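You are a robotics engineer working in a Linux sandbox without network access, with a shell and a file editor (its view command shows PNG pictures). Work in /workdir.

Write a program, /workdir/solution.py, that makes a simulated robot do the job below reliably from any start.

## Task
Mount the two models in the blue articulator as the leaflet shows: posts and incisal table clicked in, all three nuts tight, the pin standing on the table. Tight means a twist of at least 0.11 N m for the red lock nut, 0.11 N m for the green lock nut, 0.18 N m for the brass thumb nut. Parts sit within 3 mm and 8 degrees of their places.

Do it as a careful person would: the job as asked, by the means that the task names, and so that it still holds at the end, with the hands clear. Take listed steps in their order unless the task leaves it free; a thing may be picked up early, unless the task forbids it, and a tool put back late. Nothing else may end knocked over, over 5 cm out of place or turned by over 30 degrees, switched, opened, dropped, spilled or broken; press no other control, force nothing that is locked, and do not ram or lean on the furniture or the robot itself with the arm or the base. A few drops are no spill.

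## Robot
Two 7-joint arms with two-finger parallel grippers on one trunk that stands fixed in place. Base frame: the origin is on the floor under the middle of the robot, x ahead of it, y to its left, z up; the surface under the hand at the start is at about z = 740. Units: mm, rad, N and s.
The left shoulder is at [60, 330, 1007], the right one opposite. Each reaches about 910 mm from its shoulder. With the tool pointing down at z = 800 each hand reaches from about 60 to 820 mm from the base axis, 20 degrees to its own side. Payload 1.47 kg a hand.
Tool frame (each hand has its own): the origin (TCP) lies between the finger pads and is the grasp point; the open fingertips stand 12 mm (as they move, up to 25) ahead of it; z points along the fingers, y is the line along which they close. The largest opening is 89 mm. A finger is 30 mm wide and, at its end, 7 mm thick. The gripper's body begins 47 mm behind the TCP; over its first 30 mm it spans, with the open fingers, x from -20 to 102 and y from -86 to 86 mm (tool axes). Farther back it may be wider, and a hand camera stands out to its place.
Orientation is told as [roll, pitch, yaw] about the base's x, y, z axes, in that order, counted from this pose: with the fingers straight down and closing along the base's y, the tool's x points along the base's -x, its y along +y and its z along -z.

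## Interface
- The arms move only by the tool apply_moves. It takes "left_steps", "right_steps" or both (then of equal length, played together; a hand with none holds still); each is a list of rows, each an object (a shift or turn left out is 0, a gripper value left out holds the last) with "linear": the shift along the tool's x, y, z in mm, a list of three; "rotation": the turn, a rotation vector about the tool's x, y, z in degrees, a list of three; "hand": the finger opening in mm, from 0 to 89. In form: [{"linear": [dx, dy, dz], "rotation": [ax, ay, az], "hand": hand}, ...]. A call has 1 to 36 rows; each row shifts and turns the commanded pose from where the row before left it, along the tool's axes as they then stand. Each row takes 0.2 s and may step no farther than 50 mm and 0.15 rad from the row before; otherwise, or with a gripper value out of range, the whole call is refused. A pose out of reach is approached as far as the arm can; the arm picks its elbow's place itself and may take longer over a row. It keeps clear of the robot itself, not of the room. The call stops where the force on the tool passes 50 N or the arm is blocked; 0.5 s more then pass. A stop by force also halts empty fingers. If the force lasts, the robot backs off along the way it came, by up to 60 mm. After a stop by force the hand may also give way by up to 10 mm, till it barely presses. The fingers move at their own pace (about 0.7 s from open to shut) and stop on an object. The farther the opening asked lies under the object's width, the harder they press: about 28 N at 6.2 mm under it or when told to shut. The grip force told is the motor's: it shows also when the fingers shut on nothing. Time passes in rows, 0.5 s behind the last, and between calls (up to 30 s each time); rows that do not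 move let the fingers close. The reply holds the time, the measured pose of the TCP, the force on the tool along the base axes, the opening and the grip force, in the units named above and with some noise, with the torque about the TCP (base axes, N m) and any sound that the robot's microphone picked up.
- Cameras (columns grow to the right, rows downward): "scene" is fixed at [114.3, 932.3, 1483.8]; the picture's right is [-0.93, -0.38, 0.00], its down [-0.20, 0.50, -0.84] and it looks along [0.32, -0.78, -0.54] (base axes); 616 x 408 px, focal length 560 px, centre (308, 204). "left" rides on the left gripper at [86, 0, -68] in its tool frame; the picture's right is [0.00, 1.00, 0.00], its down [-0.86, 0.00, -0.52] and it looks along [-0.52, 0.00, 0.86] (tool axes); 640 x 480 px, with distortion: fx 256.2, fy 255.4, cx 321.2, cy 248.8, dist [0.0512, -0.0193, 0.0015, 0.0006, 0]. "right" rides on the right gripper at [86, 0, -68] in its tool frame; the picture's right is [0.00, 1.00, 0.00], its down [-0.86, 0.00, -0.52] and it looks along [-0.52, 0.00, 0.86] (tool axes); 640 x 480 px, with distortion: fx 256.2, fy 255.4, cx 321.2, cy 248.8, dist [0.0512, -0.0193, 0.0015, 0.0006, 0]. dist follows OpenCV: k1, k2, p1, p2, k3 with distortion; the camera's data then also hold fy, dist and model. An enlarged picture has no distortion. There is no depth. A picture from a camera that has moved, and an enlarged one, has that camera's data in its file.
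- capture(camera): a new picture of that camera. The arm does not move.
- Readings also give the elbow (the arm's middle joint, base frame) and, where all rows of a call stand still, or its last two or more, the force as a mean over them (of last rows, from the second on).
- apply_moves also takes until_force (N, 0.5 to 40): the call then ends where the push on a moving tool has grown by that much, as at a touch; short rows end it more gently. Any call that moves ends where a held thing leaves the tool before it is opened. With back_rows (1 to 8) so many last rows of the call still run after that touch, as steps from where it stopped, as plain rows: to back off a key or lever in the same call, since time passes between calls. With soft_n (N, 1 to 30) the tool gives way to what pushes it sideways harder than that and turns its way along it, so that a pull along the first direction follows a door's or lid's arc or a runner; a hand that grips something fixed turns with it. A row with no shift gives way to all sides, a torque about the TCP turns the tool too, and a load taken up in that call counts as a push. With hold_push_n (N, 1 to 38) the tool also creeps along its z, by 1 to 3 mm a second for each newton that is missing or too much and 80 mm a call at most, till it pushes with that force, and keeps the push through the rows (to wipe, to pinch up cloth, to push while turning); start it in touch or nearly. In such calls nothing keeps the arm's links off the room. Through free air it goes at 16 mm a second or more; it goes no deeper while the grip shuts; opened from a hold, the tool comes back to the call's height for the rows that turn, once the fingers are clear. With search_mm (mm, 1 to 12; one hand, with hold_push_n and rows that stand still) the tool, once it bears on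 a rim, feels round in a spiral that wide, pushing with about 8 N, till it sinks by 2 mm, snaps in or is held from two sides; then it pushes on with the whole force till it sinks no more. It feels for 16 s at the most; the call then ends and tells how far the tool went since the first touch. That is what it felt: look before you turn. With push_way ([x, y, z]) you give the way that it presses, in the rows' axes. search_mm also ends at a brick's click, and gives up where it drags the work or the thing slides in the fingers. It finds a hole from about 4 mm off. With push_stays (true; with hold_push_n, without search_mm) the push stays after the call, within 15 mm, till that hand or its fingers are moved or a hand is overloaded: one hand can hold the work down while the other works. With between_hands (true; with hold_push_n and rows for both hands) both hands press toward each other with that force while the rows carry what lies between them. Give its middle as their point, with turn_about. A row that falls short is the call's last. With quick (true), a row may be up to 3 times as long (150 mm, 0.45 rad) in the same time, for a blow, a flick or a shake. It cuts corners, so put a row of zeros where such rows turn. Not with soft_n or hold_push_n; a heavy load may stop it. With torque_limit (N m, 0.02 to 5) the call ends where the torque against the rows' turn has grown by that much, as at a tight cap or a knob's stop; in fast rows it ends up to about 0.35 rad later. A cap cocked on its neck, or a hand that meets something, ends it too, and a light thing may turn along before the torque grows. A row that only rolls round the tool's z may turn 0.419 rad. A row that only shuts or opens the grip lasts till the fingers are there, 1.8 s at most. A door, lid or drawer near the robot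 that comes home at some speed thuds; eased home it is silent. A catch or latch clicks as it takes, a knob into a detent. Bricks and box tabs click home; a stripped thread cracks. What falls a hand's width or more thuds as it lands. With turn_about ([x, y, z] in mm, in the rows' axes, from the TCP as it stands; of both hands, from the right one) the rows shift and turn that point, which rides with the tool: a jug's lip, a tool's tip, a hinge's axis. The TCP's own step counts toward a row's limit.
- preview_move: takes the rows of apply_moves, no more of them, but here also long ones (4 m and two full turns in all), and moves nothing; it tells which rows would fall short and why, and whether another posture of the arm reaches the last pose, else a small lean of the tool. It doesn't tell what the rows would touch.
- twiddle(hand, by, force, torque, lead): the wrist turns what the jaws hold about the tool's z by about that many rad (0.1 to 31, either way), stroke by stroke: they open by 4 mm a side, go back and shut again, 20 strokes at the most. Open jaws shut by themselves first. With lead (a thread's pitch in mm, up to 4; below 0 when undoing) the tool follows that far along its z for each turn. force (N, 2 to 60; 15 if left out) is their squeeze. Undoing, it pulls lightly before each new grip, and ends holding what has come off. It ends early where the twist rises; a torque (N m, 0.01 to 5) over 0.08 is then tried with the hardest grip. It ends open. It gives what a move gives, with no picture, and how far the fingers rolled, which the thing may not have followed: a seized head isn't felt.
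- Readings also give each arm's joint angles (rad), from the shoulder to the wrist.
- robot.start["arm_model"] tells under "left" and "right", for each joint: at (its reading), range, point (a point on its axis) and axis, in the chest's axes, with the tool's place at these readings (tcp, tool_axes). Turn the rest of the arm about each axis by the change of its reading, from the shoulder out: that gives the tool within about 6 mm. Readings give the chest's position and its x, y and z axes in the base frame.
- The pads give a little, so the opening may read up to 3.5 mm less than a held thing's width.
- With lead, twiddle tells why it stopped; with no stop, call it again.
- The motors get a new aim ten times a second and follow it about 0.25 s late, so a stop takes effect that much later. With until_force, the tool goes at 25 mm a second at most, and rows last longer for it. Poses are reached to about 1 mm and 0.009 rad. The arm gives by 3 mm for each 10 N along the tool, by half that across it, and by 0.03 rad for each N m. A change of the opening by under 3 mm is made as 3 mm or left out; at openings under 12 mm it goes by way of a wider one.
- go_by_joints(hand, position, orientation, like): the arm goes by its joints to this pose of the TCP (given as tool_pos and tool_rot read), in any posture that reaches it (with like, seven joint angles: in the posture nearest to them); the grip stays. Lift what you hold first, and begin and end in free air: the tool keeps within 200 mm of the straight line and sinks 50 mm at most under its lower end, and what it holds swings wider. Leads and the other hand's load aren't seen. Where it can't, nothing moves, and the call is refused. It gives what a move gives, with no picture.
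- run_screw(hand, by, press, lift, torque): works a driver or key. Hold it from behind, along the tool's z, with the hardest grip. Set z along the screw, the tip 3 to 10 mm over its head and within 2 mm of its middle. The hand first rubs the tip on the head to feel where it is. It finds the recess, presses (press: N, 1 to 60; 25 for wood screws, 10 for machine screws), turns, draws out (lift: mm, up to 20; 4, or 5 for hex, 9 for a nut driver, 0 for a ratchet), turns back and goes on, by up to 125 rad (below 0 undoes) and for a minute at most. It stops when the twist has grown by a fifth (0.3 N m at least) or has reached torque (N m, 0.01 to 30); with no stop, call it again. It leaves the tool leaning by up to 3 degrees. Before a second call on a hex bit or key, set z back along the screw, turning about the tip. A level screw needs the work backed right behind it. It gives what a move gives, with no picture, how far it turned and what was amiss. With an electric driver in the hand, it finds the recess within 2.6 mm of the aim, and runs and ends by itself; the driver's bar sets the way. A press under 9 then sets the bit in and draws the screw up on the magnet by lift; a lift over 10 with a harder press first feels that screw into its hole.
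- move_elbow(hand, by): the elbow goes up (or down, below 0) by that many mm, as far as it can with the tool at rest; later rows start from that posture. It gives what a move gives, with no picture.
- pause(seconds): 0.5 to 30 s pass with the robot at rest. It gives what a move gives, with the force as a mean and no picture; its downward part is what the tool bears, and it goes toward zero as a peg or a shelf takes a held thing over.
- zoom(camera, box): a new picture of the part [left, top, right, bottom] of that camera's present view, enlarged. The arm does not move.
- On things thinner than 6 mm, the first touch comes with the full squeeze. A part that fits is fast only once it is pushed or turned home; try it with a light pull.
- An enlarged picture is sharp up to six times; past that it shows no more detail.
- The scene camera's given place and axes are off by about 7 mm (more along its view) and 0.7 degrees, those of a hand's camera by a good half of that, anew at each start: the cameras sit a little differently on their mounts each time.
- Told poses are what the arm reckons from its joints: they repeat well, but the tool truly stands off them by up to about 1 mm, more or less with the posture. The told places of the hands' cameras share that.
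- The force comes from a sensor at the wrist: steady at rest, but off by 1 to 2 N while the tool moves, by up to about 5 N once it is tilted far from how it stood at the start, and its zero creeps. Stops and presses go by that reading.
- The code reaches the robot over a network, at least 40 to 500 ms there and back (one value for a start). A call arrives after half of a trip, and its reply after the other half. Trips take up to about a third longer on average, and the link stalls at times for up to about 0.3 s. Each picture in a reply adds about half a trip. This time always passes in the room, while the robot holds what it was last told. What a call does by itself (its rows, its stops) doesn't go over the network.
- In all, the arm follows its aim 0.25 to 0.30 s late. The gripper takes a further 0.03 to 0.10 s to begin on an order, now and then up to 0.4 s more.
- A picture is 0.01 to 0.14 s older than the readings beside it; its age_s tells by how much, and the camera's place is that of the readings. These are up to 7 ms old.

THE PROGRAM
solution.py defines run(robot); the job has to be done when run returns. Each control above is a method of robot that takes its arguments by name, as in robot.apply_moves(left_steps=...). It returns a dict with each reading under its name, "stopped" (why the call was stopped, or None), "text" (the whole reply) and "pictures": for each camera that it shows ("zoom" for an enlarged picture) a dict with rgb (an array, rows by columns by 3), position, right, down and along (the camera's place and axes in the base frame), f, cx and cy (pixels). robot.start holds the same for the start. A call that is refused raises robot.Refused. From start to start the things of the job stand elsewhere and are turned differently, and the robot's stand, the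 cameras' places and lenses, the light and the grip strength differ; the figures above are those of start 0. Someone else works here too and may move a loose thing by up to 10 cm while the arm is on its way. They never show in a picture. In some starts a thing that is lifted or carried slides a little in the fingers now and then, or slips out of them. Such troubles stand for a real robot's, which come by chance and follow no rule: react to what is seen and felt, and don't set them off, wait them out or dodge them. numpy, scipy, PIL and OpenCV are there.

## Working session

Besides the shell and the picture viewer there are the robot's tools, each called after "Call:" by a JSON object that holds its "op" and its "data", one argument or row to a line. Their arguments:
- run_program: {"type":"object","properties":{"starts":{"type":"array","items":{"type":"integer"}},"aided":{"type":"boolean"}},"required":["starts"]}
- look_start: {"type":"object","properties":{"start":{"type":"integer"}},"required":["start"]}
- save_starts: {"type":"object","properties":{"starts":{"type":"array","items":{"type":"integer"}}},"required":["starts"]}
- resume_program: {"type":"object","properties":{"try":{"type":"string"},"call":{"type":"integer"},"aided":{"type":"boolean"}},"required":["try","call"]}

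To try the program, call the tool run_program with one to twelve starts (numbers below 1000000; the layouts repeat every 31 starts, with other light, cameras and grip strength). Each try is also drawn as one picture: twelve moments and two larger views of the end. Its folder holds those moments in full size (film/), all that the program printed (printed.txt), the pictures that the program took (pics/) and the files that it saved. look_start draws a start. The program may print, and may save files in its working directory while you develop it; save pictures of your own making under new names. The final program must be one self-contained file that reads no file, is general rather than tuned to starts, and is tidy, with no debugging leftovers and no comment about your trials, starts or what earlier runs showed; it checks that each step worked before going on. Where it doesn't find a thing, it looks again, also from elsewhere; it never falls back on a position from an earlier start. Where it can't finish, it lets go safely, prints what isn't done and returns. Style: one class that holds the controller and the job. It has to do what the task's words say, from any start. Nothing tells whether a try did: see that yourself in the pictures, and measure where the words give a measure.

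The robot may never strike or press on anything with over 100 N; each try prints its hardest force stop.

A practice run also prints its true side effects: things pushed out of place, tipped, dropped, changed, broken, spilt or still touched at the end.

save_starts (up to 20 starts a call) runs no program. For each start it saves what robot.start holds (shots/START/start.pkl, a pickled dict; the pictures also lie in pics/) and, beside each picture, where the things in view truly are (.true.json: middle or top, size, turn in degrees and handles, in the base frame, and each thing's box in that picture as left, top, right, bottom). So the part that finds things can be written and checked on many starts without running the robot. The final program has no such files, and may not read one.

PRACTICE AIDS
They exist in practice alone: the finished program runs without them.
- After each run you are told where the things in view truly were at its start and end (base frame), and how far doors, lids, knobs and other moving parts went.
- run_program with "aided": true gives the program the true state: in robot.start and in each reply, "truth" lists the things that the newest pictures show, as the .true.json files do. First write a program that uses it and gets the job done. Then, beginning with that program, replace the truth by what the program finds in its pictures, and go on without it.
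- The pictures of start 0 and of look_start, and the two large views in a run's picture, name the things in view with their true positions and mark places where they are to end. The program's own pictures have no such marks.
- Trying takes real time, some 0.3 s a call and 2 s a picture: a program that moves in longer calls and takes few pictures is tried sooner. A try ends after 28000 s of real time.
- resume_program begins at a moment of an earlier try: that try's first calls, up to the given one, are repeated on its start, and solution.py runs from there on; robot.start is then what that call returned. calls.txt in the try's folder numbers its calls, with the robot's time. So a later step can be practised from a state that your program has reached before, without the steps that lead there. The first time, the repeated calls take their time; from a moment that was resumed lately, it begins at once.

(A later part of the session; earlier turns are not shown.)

```bash
cd /workdir && sed -n 720,980p src/c_job.py; cat src/e_run.py; cat src/d_dev.py; cat dev/full.py dev/x.py dev/drop2.py
```

```text
            goal = pose((x, y, 0)) @ frame @ flat(yaw=yaw * DEG)
            if not self.workable(goal, 5):
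                continue
            swept = np.concatenate([apply(T, outline) for T in between(frame, goal, 15) or [goal]])
            if fixed.query(swept[:, :2], distance_upper_bound=14)[0].min() > 14:
                blockers = [name for name, tree in trees.items()
                            if tree.query(swept[:, :2], distance_upper_bound=14)[0].min() < 14]
                if not best or cost + 30 * len(blockers) < best[0]:
                    best = (cost + 30 * len(blockers), goal, swept, blockers)
        if not best:
            raise RuntimeError('there is no room for the frame within reach')
        return best[1:]

    def shift_frame(self):
        """Slides the frame toward the robot, by a socket or a post, if its lock nuts would be out of reach."""
        for _ in range(10):
            if self.workable(self.where['frame'], -5 if self.mounted else 1) or 'red nut' in self.mounted:
                return
            goal, swept, blockers = self.plan_shift()
            if blockers:
                self.set_aside(blockers[0], [swept])
                continue
            handles = self.parts['frame'].grips if 'red post' in self.mounted else self.parts['frame'].spare
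            plan = self.plan('frame', self.where['frame'], [goal], grasps(handles, 32), beside=self.mounted)
            if not plan:
                break
            if self.pick(plan):
                self.line(plan.hand, goal @ inv(self.held.pose), 3, rest=2)
                moved, self.where['frame'] = self.tool(plan.hand) @ self.held.pose, self.held.source
                self.grip(plan.hand, plan.hold.width + 10)
                self.held = None
                self.settle('frame', upright(moved))
                self.rise(plan.hand, 75)
                self.grip(plan.hand, 89)
                self.locate(plan.hand, 'frame')
        raise RuntimeError('cannot bring the frame within reach')

    # ------------------------------------------------------------ mounting

    def offset(self, seat):
        """How far the held part stands above its seat, and how far to the side."""
        shift = (inv(seat) @ self.tool(self.held.hand) @ self.held.pose)[:3, 3]
        return shift[2], np.hypot(*shift[:2])

    def true_seat(self, hand, name, place):
        """A part's seat, shifted as far as the part that it goes onto stands off its own."""
        seat, base = self.where['frame'] @ place, BASES.get(name)
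        if not base:
            return seat
        T, score, shot = self.measure(hand, base, self.where[base], 3, 3 * DEG, (0.6, 0.01))
        if score > GOOD + 0.1 and shown([shot], self.parts[base].model, T) > 70:
            self.where[base] = T
        point = raised(seat, self.parts[name].snug - 4)[:3, 3]
        shift = apply(self.where[base] @ inv(self.nearest_seat(base)), point) - point
        return pose(np.clip(shift, -3, 3) * [1, 1, 0]) @ seat

    def set_in(self, plan):
        """Lowers the held part into its seat. Tells if it went down as far as it should; if not, it is put back."""
        name, hand, p = plan.name, plan.hand, self.parts[plan.name]
        place, force = inv(self.where['frame']) @ plan.target, 3 if name in THREADS or name == 'pin' else 8
        for attempt in range(6):
            if not self.carry(self.where['frame'] @ place):
                return False
            if not self.held.sure:
                break
            if not self.locate(hand, 'frame'):
                continue
            seat = self.true_seat(hand, name, place)
            goal, highest = seat @ inv(self.held.pose), p.rest + max(p.doubt, 1.2 + 0.2 * attempt)
            if self.slack(hand, raised(goal, p.entry + 6)) < -5:
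                break
            self.touch(hand, goal, p.snug)
            if not self.still_held():
                return False
            if self.offset(seat)[1] > max(6, p.doubt + 2):
                self.rise(hand, 20)
                break
            self.push(hand, force)
            crosswise = name == 'white plate' and 2.5 < self.offset(seat)[0] < 6.5
            caught = self.offset(seat)[0] > highest + (name not in POSTS) and not crosswise
            if caught and (attempt and name != 'pin' or name in POSTS):
                self.push(hand, 10, search_mm=4)
                self.push(hand, force)
            if not self.still_held():
                return False
            high, aside = self.offset(seat)
            if p.rest * (name not in CLICKS) - max(2, p.doubt) < high < highest and aside < max(3.5, p.doubt):
                return True
            self.rise(hand, p.entry + 10 - min(high, p.entry))
            if crosswise:
                place = min((place @ flat(yaw=way * np.pi / 2) for way in (-1, 1)), key=lambda T: abs(
                    self.wrist(hand, self.where['frame'] @ T @ inv(self.held.pose)) - 165 * DEG))
        self.put_back()
        return False

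    def centre_pin(self, hand):
        """Eases the held pin off the table and stands it in the middle; the upper arm follows along its axles."""
        shift = (self.where['frame'] @ self.parts['pin'].seat - self.tool(hand) @ self.held.pose)[:3, 3]
        if np.hypot(*shift[:2]) > 1:
            self.touch(hand, pose(shift) @ self.tool(hand), 4, 3)

    def feel_top(self, name, top):
        """Sets nearly shut fingers on a face of a mounted part. Returns the hand, and the pose for a seated part."""
        face, cloud = self.where['frame'] @ self.parts[name].seat, self.obstacles(name, BASES.get(name))
        poses = [face @ tool_pose((0, 0, top + fingertip(8)), turn * DEG)
                 for turn in ((90, 270) if name in POSTS else (0, 90, 180, 270))]

        def cost(hand, T):
            at_a_pinch = 300 - self.slack(hand, T) + abs(self.wrist(hand, T) - np.pi) / DEG
            effort = 5 * (hand in self.parked) + gap(self.aim[hand], T)[1]
            return min(self.awkwardness(hand, T, 8, 30, cloud), at_a_pinch) + effort

        hand, goal = min(product(SIDE, poses), key=lambda way: cost(*way))
        self.travel(hand, self.within_reach(hand, raised(goal, 45)))
        self.grip(hand, 8)
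        self.touch(hand, goal, 16)
        return hand, goal

    def press_home(self, name):
        """Presses a part from above, harder and harder, till it clicks."""
        for _ in range(3):
            if self.snapped:
                break
            hand, _ = self.feel_top(name, CLICKS[name])
            for force in (12, 22, 31, 38, 38):
                if not self.snapped:
                    self.push(hand, force)
            self.push(hand, 1, soft_n=2)
            self.grip(hand, 14)
            self.rise(hand, 35)
            self.rise(hand, 35, grip=89)
            self.locate(hand, 'frame')
        return self.snapped

    def roll(self, hand, angle, step, **options):
        turns = np.linspace(0, angle, int(abs(angle) / step) + 2)[1:]
        return self.play(hand, [self.aim[hand] @ flat(yaw=turn) for turn in turns], **options)

    def tighten(self, hand, name):
        """Runs a nut down its stud and gives it its twist. Tells if it is then down and tight."""
        (pitch, twist), hold = THREADS[name], self.parts[name].grips[0]
        nut = (self.where['frame'] @ self.parts[name].seat)[:3, 3]
        height = self.where[name][2, 3] + hold.floor + fingertip(hold.width)
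        axis = tool_pose((*nut[:2], height), self.bearing(hand, nut) + SIDE[hand] * 165 * DEG)
        if hand in self.parked or self.tool(hand)[2, 3] > height + 30:
            self.travel(hand, raised(axis, 35))
        self.grip(hand, hold.width + 14)
        self.play(hand, self.route(hand, axis, 0, 0), rest=2)
        self.grip(hand, 0)
        self.push(hand, 3)
        for _ in range(4):
            reply = self.note(self.robot.twiddle(hand=hand, by=31, force=15, torque=0.08, lead=pitch))
            self.aim[hand] = self.tool(hand)
            if reply['stopped'] or self.aim[hand][2, 3] < height - self.parts[name].rest - 2:
                break
        tight = False
        for _ in range(4):
            self.grip(hand, hold.width + 12)
            self.roll(hand, -0.9, 0.2)
            self.grip(hand, 0)
            self.push(hand, 8, soft_n=2)
            tight = 'torque' in str(self.roll(hand, 0.87, 0.025, hold_push_n=8, torque_limit=twist))
            if tight:
                break
        self.grip(hand, hold.width + 12)
        self.rise(hand, 35)
        self.rise(hand, 35, grip=89)
        self.locate(hand, 'frame')
        hand, goal = self.feel_top(name, 14.2)
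        high = self.tool(hand)[2, 3] - goal[2, 3]
        self.where[name] = raised(self.nearest_seat(name), np.clip(high, 0, 12))
        self.rise(hand, 35)
        self.rise(hand, 35, grip=89)
        return tight and abs(high) < 3.2

    def sits(self, name):
        """Tells if a part is seen in its seat, level and true to within its leeway, in mm and degrees."""
        hand = next(hand for hand in SIDE if hand not in self.parked)
        self.locate(hand, 'frame')
        seat, leeway = self.nearest_seat(name), self.leeway[name]
        T, score, _ = self.measure(hand, name, seat, 4, doubt=(1.5, 0.02))
        if score < FAIR:
            self.where[name] = seat
            return not self.shaken
        (distance, angle), self.where[name] = gap(T, seat), T
        return distance < leeway and lean_of(T) < leeway * DEG and angle < 2 * leeway * DEG

    def review(self):
        """After a fall near the frame: clears it of strays, then checks that the top of its stack is in place."""
        strays = [name for name in ORDER if name not in self.mounted and self.near_frame(name, 2)]
        if strays:
            return self.set_aside(strays[-1])
        for name in [name for name in STACK if name in self.mounted][-1:]:
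            seat = self.nearest_seat(name)
            hand = max(SIDE, key=lambda hand: self.slack(hand, tool_pose(seat[:3, 3], 0)))
            next(self.go_round(hand, apply(seat, self.parts[name].model.corners), 200), None)
            if not self.sits(name) and not THREADS.keys() & self.mounted:
                self.mounted.remove(name)
                return self.find(name, fallen=True)
        self.shaken = False

    def install(self, name):
        """Tries once to take a part to its seat and to fasten it there."""
        self.shift_frame()
        plan = self.plan_mounting(name, self.where[name], self.parts[name].tilt)
        if not plan:
            return self.set_aside(name)
        if not (self.pick(plan) and self.lift()):
            return
        self.snapped = False
        if not self.set_in(plan):
            return
        if name == 'pin':
            self.centre_pin(plan.hand)
        self.let_go(lift=name not in THREADS)
        if name in THREADS and not (self.tighten(plan.hand, name) or self.tighten(plan.hand, name)):
            raise RuntimeError(f'the {name} does not tighten')
        if name in CLICKS and not self.press_home(name):
            raise RuntimeError(f'the {name} does not click in')
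        if self.sits(name) or name in CLICKS or name in THREADS:
            self.mounted.append(name)
        self.leeway[name] = min(3.5, self.leeway[name] + 0.4)

    def assemble(self):
        """Mounts the parts in the leaflet's order."""
        attempts = dict.fromkeys(ORDER, 0)
        while len(self.mounted) < len(ORDER):
            name = next(name for name in ORDER if name not in self.mounted)
            attempts[name] += 1
            if attempts[name] > 20:
                raise RuntimeError(f'the {name} does not go into its seat')
            if self.shaken:
                self.review()
            else:
                self.install(name)

    def prepare(self):
        """Finds the frame, calibrates both cameras on it, and then finds all the rest."""
        for hand in SIDE:
            self.park(hand)
        self.map_table(['frame'])
        for hand in SIDE:
            for _ in range(3):
                if self.calibrate(hand):
                    break
                self.survey(['frame'])
        self.map_table([name for name in self.parts if name not in RACKED])

    def run(self):
        try:
            self.prepare()
            self.assemble()
            print('All parts are mounted.')
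        except Exception as trouble:
            print(f'Stopped: {trouble}. Not done:', ', '.join(name for name in ORDER if name not in self.mounted))
        with suppress(RuntimeError, self.robot.Refused):
            if self.held:
                self.put_back()
        for hand in SIDE:
            self.park(hand)


def run(robot):
    Articulator(robot).run()

# ================================================================ DEV HARNESS
import pickle, os, time, traceback, warnings
warnings.filterwarnings('ignore','Gimbal')
from PIL import Image
np.set_printoptions(suppress=True, precision=2, linewidth=170)
TRUE={'articulator frame':('frame',(0,-6.5,10.5)),'post rack':('rack',(0,0,12)),'black mounting plate':('black plate',(0,0,6)),'incisal table':('incisal table',(0,0,7.5)),
 'yellow lower model':('lower model',(0,-1,11.5)),'purple bite record':('bite record',(0,-3.8,4)),'green upper model':('upper model',(0,-1,14)),'white mounting plate':('white plate',(0,0,15)),
 'green post':('green post',(0,3.1,47)),'red post':('red post',(0,3.1,47)),'upper arm':('upper arm',(0,-8.5,8)),'green lock nut':('green nut',(0,0,7)),'red lock nut':('red nut',(0,0,7)),'brass thumb nut':('brass nut',(0,0,7)),'incisal pin':('pin',(0,0,43))}
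def true_poses(things):
    return {TRUE[t['name']][0]:flat(*t['centre'],t['yaw']*DEG)@pose(-np.array(TRUE[t['name']][1])) for t in things or [] if t['name'] in TRUE}
def ps(T): return f"{T[:3,3].round(1)} rpy{(Rotation.from_matrix(T[:3,:3]).as_euler('xyz')/DEG).round(1)}"
def log(*a):
    with open('log.txt','a') as f: print(*a,file=f)
class Spy:
    def __init__(s,robot): s.r=robot; s.start=robot.start; s.Refused=robot.Refused; s.n=0; s.truth={}; s.fresh={}; s.loud=False; s.h='right'; s.t=0; s.take(robot.start)
    def take(s,r):
        if r.get('truth'): s.fresh={t['name']:t for t in r['truth']}; s.truth.update(s.fresh)
    def __getattr__(s,k):
        def call(**kw):
            try: r=getattr(s.r,k)(**kw)
            except s.Refused as e: log('REFUSED',k,e); raise
            s.n+=1; s.take(r); s.t=r.get('time_s',s.t)
            if k not in('zoom','capture'):
                extra=[l for l in r['text'].split('\n') if not l.startswith(('left_','right_','chest','time_s','left joints','right joints','truth')) and 'an f, cx' not in l and l!='taken' and not l.startswith('stops so far')]
                h=s.h=kw.get('hand') or ('left' if 'left_steps' in kw else 'right' if 'right_steps' in kw else s.h)
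                line=' '.join(map(str,(f"   #{s.n} t={r.get('time_s')} {h[0]} {k.replace('apply_moves','')}",*[f'{a}={b}' for a,b in kw.items() if 'steps' not in a and a not in('push_way','like','position','orientation','hand')],r.get(h+'_tool_pos'),'F',r.get(h+'_contact_force'),'w',r.get(h+'_grip_width'),'|',' / '.join(extra).replace('the commanded pose now lies on the row','@').split('@')[0].replace('the force on the tool changed by as much as was asked','TOUCH')[:330])))
                with open('all.txt','a') as f: print(line,'M',r.get(h+'_ft_torque'),np.round(r[h+'_joint angles'],1),file=f)
                if extra or s.loud or k=='move_elbow': log(line,*([np.round(r[h+'_joint angles'],1)] if k=='move_elbow' else []))
            return r
        return call
def draw(shot,m,T,name):
    im=np.clip(255*(shot.image/np.percentile(shot.image,99))**.75,0,255).astype(np.uint8)
    for u in project(shot,apply(T,m.points[visible(shot,m,T)]))[0]: cv2.circle(im,tuple(np.round(np.clip(u,-1e4,1e4)*16).astype(int).tolist()),12,(255,255,0),-1,cv2.LINE_AA,4)
    os.makedirs('ov',exist_ok=True); Image.fromarray(im).save(f'ov/{name}.jpg',quality=88)
class Dev(Articulator):
    def __init__(s,robot,state=None):
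        spy=Spy(robot)
        if state:
            d=pickle.load(open(state,'rb')); spy.start={**d['start'],**robot.start,'pictures':d['start']['pictures']}; spy.n=d['n']; spy.truth={**d['truth'],**spy.truth}
        Articulator.__init__(s,spy); s.events=[]
        if state:
            for k,v in d['attrs'].items(): setattr(s,k,v)
            s.racked-=set(s.mounted); s.events=[]
    def save(s,tag):
        attrs={k:v for k,v in s.__dict__.items() if k not in('robot','parts','last_shot')}
        attrs['reading']={k:v for k,v in s.reading.items() if k not in('pictures',)}
        os.makedirs('st',exist_ok=True)
        pickle.dump(dict(attrs=attrs,n=s.robot.n,truth=s.robot.truth,start=s.robot.start),open(f'st/{s.robot.n}.pkl','wb')); log(f'==== {tag}: call {s.robot.n} t={s.reading["time_s"]}')
    def event(s,text): s.events.append(f'#{s.robot.n} {text}'); log('!!',text)
    def shoot(s,*a,**k):
        s.last_shot=shot=Articulator.shoot(s,*a,**k); shot.n=s.robot.n
        os.makedirs('shots',exist_ok=True)
        pickle.dump(dict(shot={k:v for k,v in shot.__dict__.items() if k not in('image','others')},name=(list(a[3:])+[k.get('name')])[0],where=dict(s.where),held=s.held and dict(s.held.__dict__),opening=s.opening(shot.hand),truth=dict(s.robot.truth)),open(f'shots/{shot.n}.pkl','wb'))
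        return shot
    def err(s,name,T):
        t=[t for n,t in s.robot.fresh.items() if n in TRUE and TRUE[n][0]==name]
        if not t: return ''
        t=t[0]; f=s.parts[name].fold
        return f" err{(apply(T,TRUE[t['name']][1])-t['centre']).round(1)}"+(f" {wrap(yaw_of(T)-t['yaw']*DEG,2*np.pi/f)/DEG:.0f}" if f else '')+(f" tilt {t['tilt']}" if t.get('tilt') else '')
    def measure(s,hand,name,guess,*a,**k):
        T,score,shot=r=Articulator.measure(s,hand,name,guess,*a,**k)
        draw(shot,s.parts[name].model,T,f'{shot.n:04d}_{name.replace(" ","_")}')
        log(f'  #{shot.n} measure {name} {score:.2f} {ps(T)} d={(inv(guess)@T)[:3,3].round(1)}{s.err(name,T)}'); return r
    def measure_held(s,hand,*a,**k):
        old=s.held.pose; r=Articulator.measure_held(s,hand,*a,**k); shot=s.last_shot; n=s.held.name
        draw(shot,s.parts[n].model,shot.tool@s.held.pose,f'{shot.n:04d}_held_{n.replace(" ","_")}')
        d,a=gap(old,s.held.pose)
        if d>4 or a>5*DEG or r<0.4: s.event(f'held {n} {r:.2f} {d:.0f}mm {a/DEG:.0f}deg')
        log(f'  #{shot.n} held {n} {r:.2f} change {ps(inv(old)@s.held.pose)} w={s.opening(hand)}{s.err(n,shot.tool@s.held.pose)}'); return r
    def offset(s,seat):
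        r=Articulator.offset(s,seat); t=f'  offset {ps(inv(seat)@s.tool(s.held.hand)@s.held.pose)} F{s.force(s.held.hand)} bias {s.bias}'
        if t!=getattr(s,'_t',''): log(t)
        s._t=t; return r
    def install(s,name):
        s.save(name); return Articulator.install(s,name)
    def pick(s,pl):
        log(f'PICK {pl.name} {pl.hand} lean {lean_of(pl.grasp@DOWN)/DEG:.0f} hand lean {lean_of(s.where[pl.name]@pl.grasp@DOWN)/DEG:.0f} turn {pl.hold.turn/DEG:.0f} cost {pl.cost:.0f}'); r=Articulator.pick(s,pl)
        if not r: s.event('pick failed '+pl.name)
        return r
    def push(s,hand,force,**k):
        if 'search_mm' in k: s.event('search '+str(s.held and s.held.name))
        s.robot.loud=True; r=Articulator.push(s,hand,force,**k); s.robot.loud=False; return r
    def survey(s,names,everywhere=False):
        if not everywhere: s.event(f'survey {names}')
        return Articulator.survey(s,names,everywhere)
    def calibrate(s,hand):
        r=Articulator.calibrate(s,hand); log('CAL',hand,r,ps(inv(MOUNT)@s.mount[hand]))
        if not r: s.event('calibration failed '+hand)
        return r
    def fly(s,hand,goal,*a,**k):
        r=Articulator.fly(s,hand,goal,*a,**k)
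        if not r: s.event(f'fly short {gap(s.tool(hand),goal)[0]:.0f} mm')
        return r
    def set_aside(s,name,*a): s.event('aside '+name); return Articulator.set_aside(s,name,*a)
    def put_back(s,*a): s.event('put back '+s.held.name); return Articulator.put_back(s,*a)
    def plan_shift(s): r=Articulator.plan_shift(s); s.event(f'shift {(r[0]-s.where["frame"])[:2,3].round()} {r[2]}'); return r
    def set_in(s,pl):
        r=Articulator.set_in(s,pl)
        if not r: s.event('set_in failed '+pl.name)
        return r
    def approach(s,hand,goal,height):
        s._miss=[]; s._goal=goal; r=Articulator.approach(s,hand,goal,height); log('  approach',' '.join(s._miss)); s._goal=None; return r
    def touch(s,hand,goal,*a):
        r=Articulator.touch(s,hand,goal,*a); log('  touch',(s.tool(hand)-goal)[:3,3].round(1),f'{gap(s.tool(hand),goal)[1]/DEG:.1f}'); return r
    def line(s,hand,*a,**k):
        r=Articulator.line(s,hand,*a,**k)
        if getattr(s,'_goal',None) is not None: s._miss.append('%.1f,%.1f'%tuple((s.tool(hand)-s._goal)[:2,3]))
        return r
    def sits(s,name):
        r=Articulator.sits(s,name)
        if not r: s.event('does not sit '+name)
        if name=='pin':
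            hand=next(h for h in SIDE if h not in s.parked); T,sc,_=s.measure(hand,'upper arm',s.where['upper arm'],4,3*DEG,(0.6,0.01)); F=inv(s.where['frame'])
            log('FINAL pin middle',apply(F@s.where['pin'],(0,0,43)).round(1),'tip',(F@s.where['pin'])[:3,3].round(1),'bush',apply(F@T,(0,-62,8)).round(1),f'{sc:.2f}')
        return r
    def hunt(s,name,place):
        s.save('hunt '+name); t=time.time(); r=Articulator.hunt(s,name,place); T=s.where[name]
        s.event(f'hunt {name} {r} lean {lean_of(T)/DEG:.0f}'); log(f'  hunted {ps(T)} {s.err(name,T)} real {time.time()-t:.0f}'); return r
    def centre_pin(s,hand):
        seat=s.where['frame']@s.parts['pin'].seat; log('CENTRE before',ps(inv(seat)@s.tool(hand)@s.held.pose),'arm',ps(inv(s.nearest_seat('upper arm'))@s.where['upper arm']))
        s.robot.loud=True; Articulator.centre_pin(s,hand); s.robot.loud=False; log('CENTRE after',ps(inv(seat)@s.tool(hand)@s.held.pose))
    def review(s): s.event('review'); return Articulator.review(s)
    def put_down(s,T): log('  PUT DOWN',ps(T),f'lean {lean_of(T)/DEG:.0f} hand lean {lean_of(T@inv(s.held.pose)@DOWN)/DEG:.0f}'); return Articulator.put_down(s,T)
    def feel_top(s,name,top):
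        h,G=r=Articulator.feel_top(s,name,top); log('  top felt',name,ps(inv(G)@s.tool(h))); return r
    def verdict(s):
        s.robot.capture(camera='scene'); things=list(s.robot.truth.values()); W=true_poses(things); tilt={TRUE[t['name']][0]:t.get('tilt') or 0 for t in things if t['name'] in TRUE}
        E={k:inv(s.parts[k].seat)@inv(W['frame'])@W[k] for k in s.mounted}
        d={k:np.linalg.norm(T[:3,3]) for k,T in E.items()}; a={k:max(tilt[k],abs(wrap(yaw_of(T),2*np.pi/s.parts[k].fold))/DEG if s.parts[k].fold else 0) for k,T in E.items()}
        return 'VERDICT %.1f mm (%s), %.0f deg (%s)'%(max(d.values()),max(d,key=d.get),max(a.values()),max(a,key=a.get))
    def go(s,job=None):
        t=time.time()
        try: (job or s.run)()
        except Exception: print(traceback.format_exc()[-900:])
        with suppress(Exception): print(s.verdict())
        print(f't={s.robot.t} real={time.time()-t:.0f} calls={s.robot.n};','; '.join(s.events)[:700])
_fit=fit_any_way
def fit_any_way(shots,m,*a):
    T,score=r=_fit(shots,m,*a); log(f'  #{shots[0].n} any way {len(shots)} shots {score:.2f} {ps(T)} from {a[-1].round()}')
    for sh in shots: draw(sh,m,T,f'{sh.n:04d}_any')
    return r
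def run(robot):
    Dev(robot).go()
def run(robot):
    if robot.start['time_s']<1: return Dev(robot).go()
    d=Dev(robot,'/workdir/runs/044_start123/st/410.pkl')
    def job():
        for name in ('red nut',):
            for k in range(5):
                if name in d.mounted: break
                d.review() if d.shaken else d.install(name)
        print(d.mounted[-1])
    d.go(job)
_drawback=drawback
class Clumsy(Dev):
    drops={}; flips=()
    def carry(s,target):
        n,h=s.held.name,s.held.hand
        if n in s.drops:
            share=s.drops.pop(n); height=max(55,s.parts[n].entry+20)
            goal=s.within_reach(h,raised(target@inv(s.held.pose),height)); A=s.aim[h].copy()
            A[:2,3]+=share*(goal-A)[:2,3]; A[2,3]=max(A[2,3]+20,goal[2,3]); s.travel(h,s.within_reach(h,A))
            s.event(f'DROP {n} {share:.1f}'); s.grip(h,50); s.grip(h,0)
        return Dev.carry(s,target)
    def install(s,name):
        global drawback
        if name in s.flips:
            s.flips.remove(name); drawback=lambda p,T:_drawback(p,pose(turn=(np.pi,0,0))@T)
            for _ in range(4):
                plan=lean_of(s.where[name])<125*DEG and s.plan_righting(name)
                if plan and s.pick(plan) and s.lift(): s.put_down(plan.target)
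            drawback=_drawback; s.events=[f'FLIP {name} {lean_of(s.where[name])/DEG:.0f}']; return
        return Dev.install(s,name)
def run(robot):
    d=Clumsy(robot); rng=np.random.default_rng(int(np.asarray(robot.start['pictures']['scene']['rgb'],np.int64).sum()))
    d.drops={'pin':rng.uniform(0,1)}
    k=rng.integers(4)
    if k<2: d.drops[POSTS[k]]=rng.uniform(0,1)
    if k==2: d.flips=['black plate']
    d.go()
```

```bash
cd /workdir && for s in 162; do grep -n "DROP pin" runs/048_start$s/log.txt; awk '/DROP pin/{f=1} f' runs/048_start$s/log.txt | cut -c1-210 | head -50; done; cat src/b_parts.py | sed -n 150,245p
```

```text
294:!! DROP pin 1.0
!! DROP pin 1.0
==== hunt pin: call 611 t=1483.4
  #632 any way 5 shots 0.59 [546.  -88.1 766.5] rpy[-1.6 -2.   0. ] from [543. -86. 850.]
!! hunt pin True lean 3
  hunted [546.  -88.1 766.5] rpy[-1.6 -2.   0. ]  err[-0.5 -1.9 -0.5] tilt 3 real 41
!! set_in failed pin
!! review
!! aside pin
PICK pin right lean 0 hand lean 3 turn 105 cost 5
  #636 measure pin 0.79 [546.  -87.6 767.2] rpy[-1.1 -2.   0. ] d=[0.1 0.5 0.6] err[-0.5 -1.7  0.2] tilt 3
  PUT DOWN [430. -40. 740.] rpy[   0.    0. -120.] lean 0 hand lean 0
!! held pin 0.63 5mm 3deg
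  #647 held pin 0.63 change [ 3.8 -2.2 -1.1] rpy[-2.3 -2.6  0. ] w=14.0 err[-0.4 -1.2 -0.3] tilt 4
   #649 t=1571.8 r  until_force=7 [425.9, -39.1, 866.5] F [-2.0, 1.0, 3.9] w 13.7 | stopped in row 18 (right hand): TOUCH; 
  approach -0.2,-0.9 -2.8,1.3
  touch [-2.8  1.3 29.9] 0.3
==== hunt pin: call 653 t=1578.8
  #672 any way 5 shots 0.24 [418.6 -36.9 747.8] rpy[  -3.8   -0.8 -104.9] from [424. -37. 752.]
   #678 t=1639.3 r move_elbow by=150 [508.8, -9.5, 905.5] F [0.2, 0.2, 2.1] w 88.4 | right hand out of reach, approached as far as the arm can: row 1 [ 0.2  0.2  0.4  2.1 -0.3  0.7 -2.4]
  #684 any way 5 shots 0.16 [546.5  -3.6 759.5] rpy[-102.    -9.9  107. ] from [542.   2. 764.]
  #695 any way 5 shots 0.52 [419.7 -37.2 770.2] rpy[ 0.   4.6 -0.2] from [427. -38. 849.]
!! hunt pin True lean 5
  hunted [419.7 -37.2 770.2] rpy[ 0.   4.6 -0.2]  err[-0.9 -1.3  0. ] tilt 4 real 94
!! review
  #700 measure frame 0.07 [604.6 -76.9 740. ] rpy[ -0.  -0. -87.] d=[-6.2 -1.1  0. ] err[117.1 -36.2   0.5] 4
  #701 measure frame 0.06 [602.5 -75.9 739.9] rpy[ -0.   -0.  -85.3] d=[-7.2 -3.2 -0.1] err[115.  -35.4   0.4] 6
  #702 measure frame 0.08 [560.1 -36.2 739.9] rpy[ -0.    0.1 -46.9] d=[-48.4 -44.2  -0.1] err[74.4  0.4  0.4] 44
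!! survey ['frame']
  #722 measure frame 0.07 [ 596.  -634.   734.5] rpy[  -0.6   -0.2 -177.7] d=[  1.  -14.   -5.5] err[ 114.8 -586.6   -4.9] -87
!! survey ['frame']
  #748 measure frame 0.08 [ 578.4 -633.9  739.2] rpy[  -0.     0.3 -128.8] d=[ -1.7 -16.9  -0.8] err[  92.3 -588.9   -0.3] -38


def tool_pose(position, yaw, tilt=0.0):
    """Fingers down, then tilted toward the camera's side; at yaw 0 that side faces the robot."""
    return flat(*position, yaw) @ pose(turn=(0, tilt, 0)) @ DOWN


def fingertip(opening):
    """How far the fingertips stand ahead of the TCP; they swing on 55 mm links."""
    return np.sqrt(55 ** 2 - (opening / 2 - 9) ** 2) - 30


def hand_boxes(opening):
    """Fingers, knuckles, body, camera and wrist, as low and high corners for the tool's half with y > 0."""
    tip, y = fingertip(opening), opening / 2
    return np.array([[(-15, y, tip - 19), (15, y + 7, tip)],
                     [(-16, y, tip - 42), (16, y + 13, tip - 19)],
                     [(-18, y, tip - 55), (18, y + 25, tip - 42)],
                     [(-20, 0, -110), (20, y + 42, tip - 55)],
                     [(55, 0, -125), (110, 25, -47)],
                     [(-48, 0, -300), (48, 55, -77)]])


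@cache
def finger_model(opening):
    return model(*(solid(box(high[0] - low[0], high[1] - low[1] + 1, 0, side * (low[1] + high[1]) / 2),
                         low[2], high[2] + 0.5) for low, high in hand_boxes(opening)[:3] for side in (-1, 1)))


def hand_clearance(T, opening, cloud):
    local = apply(inv(T), cloud[(np.abs(cloud[:, :2] - apply(T, (0, 0, -135))[:2]) < 190).all(1)])
    local[:, 1] = np.abs(local[:, 1])
    low, high = hand_boxes(opening).transpose(1, 0, 2)[:, :, None]
    outside = np.maximum(np.maximum(low - local, local - high), 0)
    return np.sqrt((outside ** 2).sum(2).min(initial=1e4))


def heights(T, opening):
    """How far the fingers' rounded ends, and the rest of the hand, stand over the table."""
    low, high = hand_boxes(opening).transpose(1, 0, 2)
    low[:, 1] = -high[:, 1]
    lowest = np.minimum(low * T[2, :3], high * T[2, :3]).sum(1) + T[2, 3] - TABLE
    return lowest[0] + 3 * (abs(T[2, 0]) + abs(T[2, 2]) - 1), lowest[1:].min()


def grasp(hold, tilt):
    """The tool's pose in a part's frame; on a low part the fingers' lowest corner is at the hold's floor."""
    aside = min(10.0, 30 * tilt) if hold.depth < 13 else 0.0
    anchor = (-aside, 0, fingertip(hold.width) - hold.depth / 2)
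    T = tool_pose(hold.middle, hold.turn, tilt) @ pose(-np.array(anchor))
    lowest = apply(T, [(x, 0, fingertip(hold.width) - 3) for x in (-12, 12)])[:, 2].min() - 3
    return raised(T, hold.floor - lowest) if hold.depth < 13 else T


def grasps(grips, tilt):
    return [(hold, grasp(hold, lean * DEG)) for lean in range(0, tilt + 1, 4) for hold in grips]


def pinches(hold, source):
    """Grasps from all sides for a part that lies at source, with the fingers just clear of the table.

    A narrow part may also be taken a little askew.
    """
    tip, found = fingertip(hold.width), []
    for tilt, skew in product(range(-180, 180, 6), (0, -9, 9) if hold.width < 26 else (0,)):
        T = source @ tool_pose(hold.middle, hold.turn, tilt * DEG) @ pose(turn=(skew * DEG, 0, 0))
        if lean_of(T @ DOWN) < 75 * DEG:
            T = T @ pose((np.clip(20 * T[2, 0], -7, 7), 0, 9 - tip))
            T = raised(T, max(0.0, 1 - heights(T, hold.width + 11)[0]))
            x, _, z = apply(inv(T) @ source, hold.middle)
            found += [(hold, inv(source) @ T)] * int(abs(x) < 13 and z < tip - 1.5)
    return found


def squared(hold, G):
    """The grasp G, once the fingers have turned the part square to their pads."""
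    return about(G, hold.middle, np.cross(G[:3, 1], flat(yaw=hold.turn)[:3, 1]))


def landings(p, hold, spots):
    """Poses in which a held part touches the table at the spots, upright or tipped about the closing line."""
    axis, found, stands = flat(yaw=hold.turn)[:3, 1], [], p.fold or not p.tall
    tips = (60, 75, 90) if p.tall else range(8, 181, 8)
    for angle in [0] * bool(stands) + [way * tip for tip in tips for way in (-1, 1)]:
        T = pose(turn=axis * angle * DEG) @ pose(-p.model.middle)
        found += [spot @ raised(T, -apply(T, p.model.corners)[:, 2].min()) for spot in spots]
    return found


def drawback(p, T):
    """What speaks against letting go of a part in this pose: a squat one drops onto its base unless it leans far."""
    lean = lean_of(T) / DEG
    if p.tall:
        return 0.0 if lean < 5 else 250 + abs(lean - 90)
    return 0.8 * lean + 100 * np.clip((lean - 58) / 15, 0, 2)
```

```bash
cd /workdir && sed -n 1,200p src/a_geo.py
```

```text
"""Mounts the two dental models in the blue articulator, step by step as its leaflet shows.

Parts are found by colour in pictures from the hand cameras and measured by fitting edge models
to enlarged pictures. Poses are 4 x 4 matrices; units are mm, rad and N.
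"""
from contextlib import suppress
from functools import cache, partial
from itertools import islice, product
from types import SimpleNamespace

import cv2
import numpy as np
from scipy import ndimage
from scipy.interpolate import CubicSpline
from scipy.spatial import cKDTree
from scipy.spatial.transform import Rotation

DEG = np.pi / 180
TABLE = 740.0
VOXEL = 0.5


# ---------------------------------------------------------------- poses

def pose(shift=(0, 0, 0), turn=(0, 0, 0)):
    T = np.eye(4)
    T[:3, :3] = Rotation.from_rotvec(turn).as_matrix()
    T[:3, 3] = shift
    return T


def flat(x=0.0, y=0.0, z=0.0, yaw=0.0):
    return pose((x, y, z), (0, 0, yaw))


def inv(T):
    return np.linalg.inv(T)


def apply(T, points):
    return np.asarray(points, float) @ T[:3, :3].T + T[:3, 3]


def unit(v):
    return v / np.maximum(np.linalg.norm(v, axis=-1, keepdims=True), 1e-9)


def turn_of(T):
    return Rotation.from_matrix(T[:3, :3]).as_rotvec()


def yaw_of(T):
    return np.arctan2(-T[0, 1], T[1, 1])


def upright(T):
    """The pose that a part would have there if it stood flat on the table."""
    return flat(*T[:2, 3], TABLE, yaw_of(T))


def lean_of(T):
    return np.arccos(np.clip(T[2, 2], -1, 1))


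def standing(T):
    return lean_of(T) < 4 * DEG and T[2, 3] < TABLE + 2


def tumbled(T):
    return lean_of(T) > 10 * DEG


def wrap(angle, period=2 * np.pi):
    return (angle + period / 2) % period - period / 2


def raised(T, height):
    return pose((0, 0, height)) @ T


def about(T, point, turn):
    """T turned about a point, both given in the base frame."""
    return pose(point, turn) @ pose(-np.asarray(point)) @ T


def gap(A, B):
    """Distance and angle between two poses."""
    return np.linalg.norm(A[:3, 3] - B[:3, 3]), np.linalg.norm(turn_of(inv(A) @ B))


def lattice(axes, span, step):
    """Shifts along the axes, up to span either way."""
    steps = np.arange(-round(span / step), round(span / step) + 1) * step
    return np.array(list(product(steps, repeat=len(axes)))) @ np.asarray(axes, float)


def attitudes(fold, spacing):
    """Evenly spread turns of a thing that looks the same at fold turns about its z (0: at any)."""
    count, steps = int(4 * np.pi / spacing ** 2), int(2 * np.pi / spacing / fold) if fold else 1
    return [flat(yaw=2.39996 * k) @ pose(turn=(np.arccos(1 - (2 * k + 1) / count), 0, 0))
            @ flat(yaw=2 * np.pi * step / steps / max(fold, 1)) for k in range(count) for step in range(steps)]


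def between(A, B, step=40.0, turn=0.13):
    """Evenly spaced poses on the straight way from A to B, without A."""
    distance, angle = gap(A, B)
    count = int(np.ceil(max(distance / step, angle / turn, 1e-3)))
    shift, twist = B[:3, 3] - A[:3, 3], turn_of(inv(A) @ B)
    return [pose(shift * k / count) @ A @ pose(turn=twist * k / count) for k in range(1, count + 1)]


# ---------------------------------------------------------------- edge models

def circle(radius, x=0.0, y=0.0, corners=40):
    a = np.arange(corners) * 2 * np.pi / corners
    return np.c_[x + radius * np.cos(a), y + radius * np.sin(a)]


def rounded(corners, radii):
    corners, out = np.array(corners, float), []
    for a, b, c, r in zip(np.roll(corners, 1, 0), corners, np.roll(corners, -1, 0),
                          np.broadcast_to(radii, len(corners))):
        if r <= 0:
            out.append(b)
            continue
        u, v = unit(a - b), unit(c - b)
        half = np.arccos(u @ v) / 2
        middle, arc = b + unit(u + v) * r / np.sin(half), np.pi - 2 * half
        first, last = b + u * r / np.tan(half) - middle, b + v * r / np.tan(half) - middle
        out += [middle + (first * np.sin((1 - t) * arc) + last * np.sin(t * arc)) / np.sin(arc)
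                for t in np.linspace(0, 1, 5 if arc > 0.7 else 2)]
    return np.array(out)


def box(width, depth, x=0.0, y=0.0, radius=0.0):
    return rounded(np.array([[1, -1], [1, 1], [-1, 1], [-1, -1]]) * [width / 2, depth / 2] + [x, y], radius)


def mirrored(half, radii):
    return rounded(np.r_[half, np.array(half)[::-1] * [-1, 1]], radii + radii[::-1])


def solid(low, z0, z1, high=None, cut=False, show='tbs', at=np.eye(4), weight=1.0):
    """A prism or frustum, or a hole if cut. show picks its edges: top, bottom, sides, and those seen from underneath."""
    return SimpleNamespace(low=low, high=low if high is None else high, z0=z0, z1=z1, cut=cut,
                           show=show, at=at, weight=weight)


def solid_edges(s, spacing=1.3):
    """Points along a solid's edges, each with its tangent and the normals of its two faces."""
    n = len(s.low)
    low, high = np.c_[s.low, np.full(n, s.z0)], np.c_[s.high, np.full(n, s.z1)]
    low_next, high_next, up = np.roll(low, -1, 0), np.roll(high, -1, 0), np.tile([0, 0, 1.0], (n, 1))
    side = unit(np.cross(low_next - low, high - low)) * (-1 if s.cut else 1)
    before, always = np.roll(side, 1, 0), np.ones(n, bool)
    kinds = {'t': (high, high_next, side, up, side + up, always),
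             'b': (low, low_next, side, -up, side + up, always),
             'u': (low, low_next, -up, -up, side - up, always),
             's': (low, high, side, before, side + before, (side * before).sum(1) < 0.6)}
    a, b, face1, face2, out, sharp = (np.concatenate(c) for c in zip(*(kinds[k] for k in s.show)))
    length = np.linalg.norm(b - a, axis=1)
    counts = np.maximum(1, np.round(length / spacing)).astype(int)
    i = np.repeat(np.arange(len(a)), counts)
    t = np.concatenate([(np.arange(k) + 0.5) / k for k in counts])[:, None]
    R = s.at[:3, :3].T
    return (apply(s.at, a[i] * (1 - t) + b[i] * t), unit(b - a)[i] @ R, face1[i] @ R, face2[i] @ R,
            unit(out)[i] @ R, sharp[i], s.weight * np.minimum(length / counts / spacing, 1)[i])


def model(*solids):
    """Edge points to fit, voxels to tell what is hidden, and a point cloud to keep clear of."""
    m = SimpleNamespace()
    m.points, m.tangent, m.face1, m.face2, m.out, m.sharp, m.weight = (
        np.concatenate(c) for c in zip(*(solid_edges(s) for s in solids if s.show)))
    m.corners = np.concatenate([apply(s.at, np.c_[ring, np.full(len(ring), z)]) for s in solids
                                if not s.cut for ring, z in ((s.low, s.z0), (s.high, s.z1))])
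    m.low, m.high = m.corners.min(0), m.corners.max(0)
    m.middle, m.radius = (m.low + m.high) / 2, np.linalg.norm(m.high - m.low) / 2
    m.voxels = np.zeros(np.ceil((m.high - m.low) / VOXEL).astype(int), bool)
    for s in solids:
        origin = np.r_[s.low, s.high].min(0)
        size = np.ceil((np.r_[s.low, s.high].max(0) - origin) * 4).astype(int) + 1
        for z in np.arange(s.z0 + 0.15, s.z1, 0.4):
            ring = s.low + (s.high - s.low) * (z - s.z0) / (s.z1 - s.z0)
            mask = np.zeros(size[::-1], np.uint8)
            cv2.fillPoly(mask, [np.round((ring - origin) * 4).astype(np.int32)], 1)
            if not s.cut:
                mask = cv2.erode(mask, np.ones((3, 3), np.uint8), borderValue=0)
            xy = np.argwhere(mask.T) / 4 + origin
            cells = np.floor((apply(s.at, np.c_[xy, np.full(len(xy), z)]) - m.low) / VOXEL).astype(int)
            cells = cells[((cells >= 0) & (cells < m.voxels.shape)).all(1)]
            m.voxels[tuple(cells.T)] = not s.cut
    skin = np.argwhere(m.voxels & ~ndimage.binary_erosion(m.voxels))
    m.cloud = m.low + (skin[np.unique(skin // 9, axis=0, return_index=True)[1]] + 0.5) * VOXEL
    return m


def blocked(m, points, eye):
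    """Which of the points the model hides from the eye, all in the model's own frame."""
    ray = unit(eye - points)
```

```bash
cd /workdir && sed -n 1,149p src/b_parts.py
```

```text
# ---------------------------------------------------------------- the parts
# Each part's origin lies under its axis or key, y points to the articulator's back, z up.

def frame_model():
    solids = [solid(mirrored([(17.2, -78.7), (35.4, -21.9), (60.8, 35.1), (60.8, 65.75)], [5.9] * 4), 0, 12, show='ts'),
              solid(box(11.9, 11.9, 0, -62), 12, 18, box(9.8, 9.8, 0, -62))]
    for side in (-1, 1):
        solids += [solid(box(22.8, 22.8, 46 * side, 50, 2.9), 12, 20.9),
                   solid(box(14.7, 14.7, 46 * side, 50), 4, 20.9, cut=True, show='t'),
                   solid(circle(2.75, 19 * side, 0, 16), 12, 15, show='sb'),
                   solid(circle(2.75, 19 * side, 0, 16), 15, 17.1, circle(1.45, 19 * side, 0, 16), show='t')]
    return model(*solids)


def key(z):
    return solid(box(23.8, 9.8), z, z + 4.4, box(20.9, 6.9), weight=1.5)


def cast_outline():
    half = [(13.7, -24.7), (24.5, -13.3), (30.8, 2.3), (30.8, 25.7)]
    return rounded([(0, -28.0)] + half + [(-x, y) for x, y in half[::-1]], [6, 6, 6, 6, 2, 2, 6, 6, 6])


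def teeth(z0, z1, show):
    row = [(2.6, -20.5, 4.2, 5.3, 5), (7.4, -18.9, 4.6, 5.1, 25), (12.1, -15.3, 5.5, 6.0, 45),
           (16.4, -11.1, 5.8, 6.7, 55), (19.3, -5.4, 5.6, 7.1, 68), (21.9, 2.7, 8.7, 9.1, 78),
           (23.4, 11.8, 7.6, 8.9, 85)]
    return [solid(box(w, d, radius=0.42 * min(w, d)), z0, z1, show=show, weight=0.3,
                  at=flat(side * x, y, 0, side * turn * DEG)) for x, y, w, d, turn in row for side in (-1, 1)]


def arch_band(half_width):
    half = np.array([(8.4, -18.6), (15.45, -12.3), (20.65, -2), (23.2, 10), (24, 20.15)])
    line = np.r_[half[::-1] * [-1, 1], [(0, -20.6)], half]
    s = np.r_[0, np.cumsum(np.linalg.norm(np.diff(line, axis=0), axis=1))]
    curve, t = CubicSpline(s, line), np.linspace(0, s[-1], 45)
    out = half_width * unit(curve(t, 1))[:, ::-1] * [1, -1]
    return np.r_[curve(t) + out, (curve(t) - out)[::-1]]


def arm_model():
    outline = mirrored([(11.5, -72), (16.9, -19.4), (16.9, 18.65), (33.9, 42.85), (33.9, 54.9)], [4, 0, 0, 4, 4])
    axles = [solid(circle(4, corners=24), 33.9, 55.8, show='ts', at=pose((0, 49.8, 4), (0, side * np.pi / 2, 0)),
                   weight=0.5) for side in (-1, 1)]
    return model(solid(outline, 0, 8, show='tsu'), solid(box(13, 13), 0, 8, cut=True, show='tu'),
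                 solid(circle(8, 0, -62, 28), 8, 16.2), solid(circle(4.9, 0, -62, 20), 8, 16.2, cut=True, show='t'),
                 solid(circle(3.4, 0, -62, 20), 0, 8, cut=True, show='u'), *axles)


def stud(radius, z0, z1, y=0.0):
    return [solid(circle(radius, 0, y, 20), z0, z1 - 1.7, show='bs'),
            solid(circle(radius, 0, y, 20), z1 - 1.7, z1, circle(radius - 1, 0, y, 20), show='t')]


def post_model():
    return model(solid(box(13.7, 13.7), 0, 62.2, show='bs'), solid(box(13.8, 25.7, 0, 3.1), 62.2, 72.5, show='bs'),
                 solid(box(13.8, 5.2, 0, -7.15), 72.5, 81.8, box(13.8, 4, 0, -7.1)),
                 solid(box(13.8, 11.4, 0, 10.25), 72.5, 81.8, box(13.8, 10, 0, 10.2)), *stud(2.5, 81.8, 94, 10.2))


def nut_model(radius, bore):
    return model(solid(circle(radius), 0, 3, show='bs'), solid(circle(radius - 1.5), 3, 5, show=''),
                 solid(circle(radius - 0.1), 5, 14, show='s'), solid(circle(radius - 0.65), 13, 14.2, show='t'),
                 solid(circle(bore, corners=20), 0, 14.2, cut=True, show='t', weight=2),
                 solid(circle(bore + 0.4, corners=20), 0, 0.5, cut=True, show='b', weight=2))


def holds(turns, width, floor, depth, x=0.0, y=0.0, gape=None):
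    """Ways to grip a part: across this width at x, y, with the pads covering it from floor to floor + depth.

    Opened to gape, the fingers pass over the part.
    """
    return [SimpleNamespace(turn=turn * DEG, width=width, floor=floor, depth=depth, middle=(x, y, floor + depth / 2),
                            gape=gape or width + 8) for turn in turns]


def part(shape, fold, colour, seat=None, grips=(), spare=(), entry=9, snug=None, tilt=16, rest=0.0, doubt=0.0):
    """A part looks the same at fold turns (0: any), and belongs at seat in the frame.

    It is set in with one of its grips, the hand leaning by tilt degrees at most; spare grips serve to move it about.
    On its way in it may touch from the height entry on, and has little play from snug on.
    Until it is fastened it stands rest above its seat, give or take the doubt. Of a tall part only the head is coloured.
    """
    tall = bool(shape.high[2] > 60)
    return SimpleNamespace(model=shape, fold=fold, colour=colour, seat=seat, grips=list(grips), spare=list(spare),
                           entry=entry, snug=snug or entry, tilt=tilt, rest=rest, doubt=doubt, tall=tall,
                           head=shape.cloud[(shape.cloud[:, 2] > 62 * tall) & (shape.cloud[:, 2] < 86)].mean(0))


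def make_parts():
    anyhow, across, along = range(0, 360, 15), (90, 270), (0, 180)
    post, lock_nut = post_model(), nut_model(12.4, 2.86)
    black = model(solid(circle(26), 0, 7.9), key(7.9),
                  *(solid(circle(3.4, x, 0, 20), 0, 7.9, cut=True, show='t', weight=1.5) for x in (-19, 19)))
    white = model(solid(circle(26), 0, 8), solid(box(12, 12), 8, 14.5, box(10, 10), weight=1.5), *stud(3, 14.5, 30.1))
    table = model(solid(box(27.8, 27.8, radius=3.8), 0, 14.9), solid(box(12.4, 12.4), 0, 6.5, cut=True, show='u'))
    record = model(solid(arch_band(8), 0, 8.2), solid(arch_band(4.75), 5.7, 8.2, arch_band(6.25), cut=True, show='tb',
                                                      weight=0.4))
    pin = model(solid(circle(1, corners=20), 0, 5, circle(3, corners=20), show='s'),
                solid(circle(3, corners=20), 5, 72.4, show='s'), solid(circle(6.9, corners=28), 72.4, 85.7, weight=2.5))
    sockets = [h for x in (-46, 46) for h in holds(across + along, 22.8, 13.5, 7.4, x, 50)]
    posts = [h for x in (-46, 46) for h in holds(across, 13.8, 40, 20, x, 50)]
    stem, knurl = holds(across, 13.8, 47, 30, y=1), holds(anyhow, 24.8, 4, 10)
    shaft = [h for z in (0, 28) for h in holds(across, 13.7, z, 28) + holds(along, 13.7, z, 28, gape=40)]
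    shaft += holds(along, 25.7, 62, 16, y=3.1)
    front = holds((0, 30, 150, 180, 210, 330), 16, 9.3, 6.9, y=-62) + holds(across, 29, 1.3, 6.7, y=-52)
    corners = holds((40, 220), 63, 1.3, 7, -7.5, -1.5) + holds((140, 320), 63, 1.3, 7, 7.5, -1.5)
    return {
        'frame': part(frame_model(), 1, 'blue', grips=posts, spare=sockets),
        'rack': part(model(solid(box(140, 44, radius=4), 0, 24.1, show='ts')), 2, 'white'),
        'black plate': part(black, 2, 'black', flat(z=12), holds(anyhow, 52, 1.5, 6.5)),
        'incisal table': part(table, 4, 'black', flat(0, -62, 12), holds(across + along, 27.8, 2.5, 12), entry=10, rest=1),
        'lower model': part(model(solid(cast_outline(), 0, 11.1), *teeth(11.1, 21.7, 't')), 1, 'yellow', flat(z=20.5),
                            holds(across, 61.6, 1.5, 9.5, y=11), holds(along, 53, 1.5, 9.5, y=-0.9)),
        'bite record': part(record, 1, 'purple', flat(z=40.3), holds(across, 63.5, 1.3, 7, y=11), corners),
        'upper model': part(model(solid(cast_outline(), 12.5, 23.2), key(23.2), *teeth(0, 12.5, '')), 1, 'mint',
                            flat(z=45.7), holds(across, 61.6, 12, 11, y=11), holds(along, 53, 12, 11, y=-0.9)),
        'white plate': part(white, 4, 'white', flat(z=69.1), holds(anyhow, 52, 1.5, 6.5), tilt=0),
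        'green post': part(post, 1, 'green', flat(46, 50, 4), stem, shaft, entry=24, tilt=40, rest=1.8, doubt=7.5),
        'red post': part(post, 1, 'red', flat(-46, 50, 4), stem, shaft, entry=24, tilt=40, rest=1.8, doubt=7.5),
        'upper arm': part(arm_model(), 1, 'blue', flat(z=76.5), holds(across, 33.8, 1.3, 6.7, y=3),
                          front, entry=27, snug=11, rest=0.4),
        'green nut': part(lock_nut, 0, 'green', flat(46, 60.2, 85.8), knurl, entry=18, tilt=0, rest=4.7, doubt=3),
        'red nut': part(lock_nut, 0, 'red', flat(-46, 60.2, 85.8), knurl, entry=18, tilt=0, rest=4.7, doubt=3),
        'brass nut': part(nut_model(13.9, 3.37), 0, 'yellow', flat(z=84.5), holds(anyhow, 27.8, 4, 10), entry=20, tilt=0,
                          rest=6.3, doubt=3),
        'pin': part(pin, 0, 'black', flat(0, -62, 27), holds(anyhow, 13.8, 71.5, 14),
                    [h for z in (8, 34) for h in holds(anyhow, 6, z, 24, gape=22)], entry=72, tilt=40, rest=0.4),
    }


ORDER = ('black plate', 'incisal table', 'lower model', 'bite record', 'upper model', 'white plate', 'green post',
         'red post', 'upper arm', 'green nut', 'red nut', 'brass nut', 'pin')
STACK = ('black plate', 'lower model', 'bite record', 'upper model', 'white plate', 'upper arm')
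POSTS = ('green post', 'red post')
RACKED = {'green post': flat(-52, 0, 6.4), 'red post': flat(0, 0, 6.4), 'pin': flat(48, 0, 6.4)}
MOUTH = model(solid(box(15, 15), 16.7, 17.7))  # of a post's hole in the rack, which looks like a black thing
BASES = {'upper arm': 'white plate', 'green nut': 'green post', 'red nut': 'red post', 'brass nut': 'white plate',
         'pin': 'upper arm'}
CLICKS = {'incisal table': 14.9, 'green post': 81.8, 'red post': 81.8}  # the height of the face to press on
THREADS = {'green nut': (0.8, 0.2), 'red nut': (0.8, 0.2), 'brass nut': (1.0, 0.27)}  # pitch, and twist in N m


# ---------------------------------------------------------------- the hands

SIDE = {'left': 1, 'right': -1}
DOWN = np.diag([-1.0, 1, -1, 1])
PLAIN_POSTURE = [-0.45, -0.1, 0, 2.1, 0, 1.15, -1.5]
MOUNT = np.array([[0, -0.8563, -0.5165, 86], [1, 0, 0, 0], [0, -0.5165, 0.8563, -68], [0, 0, 0, 1.0]])
```

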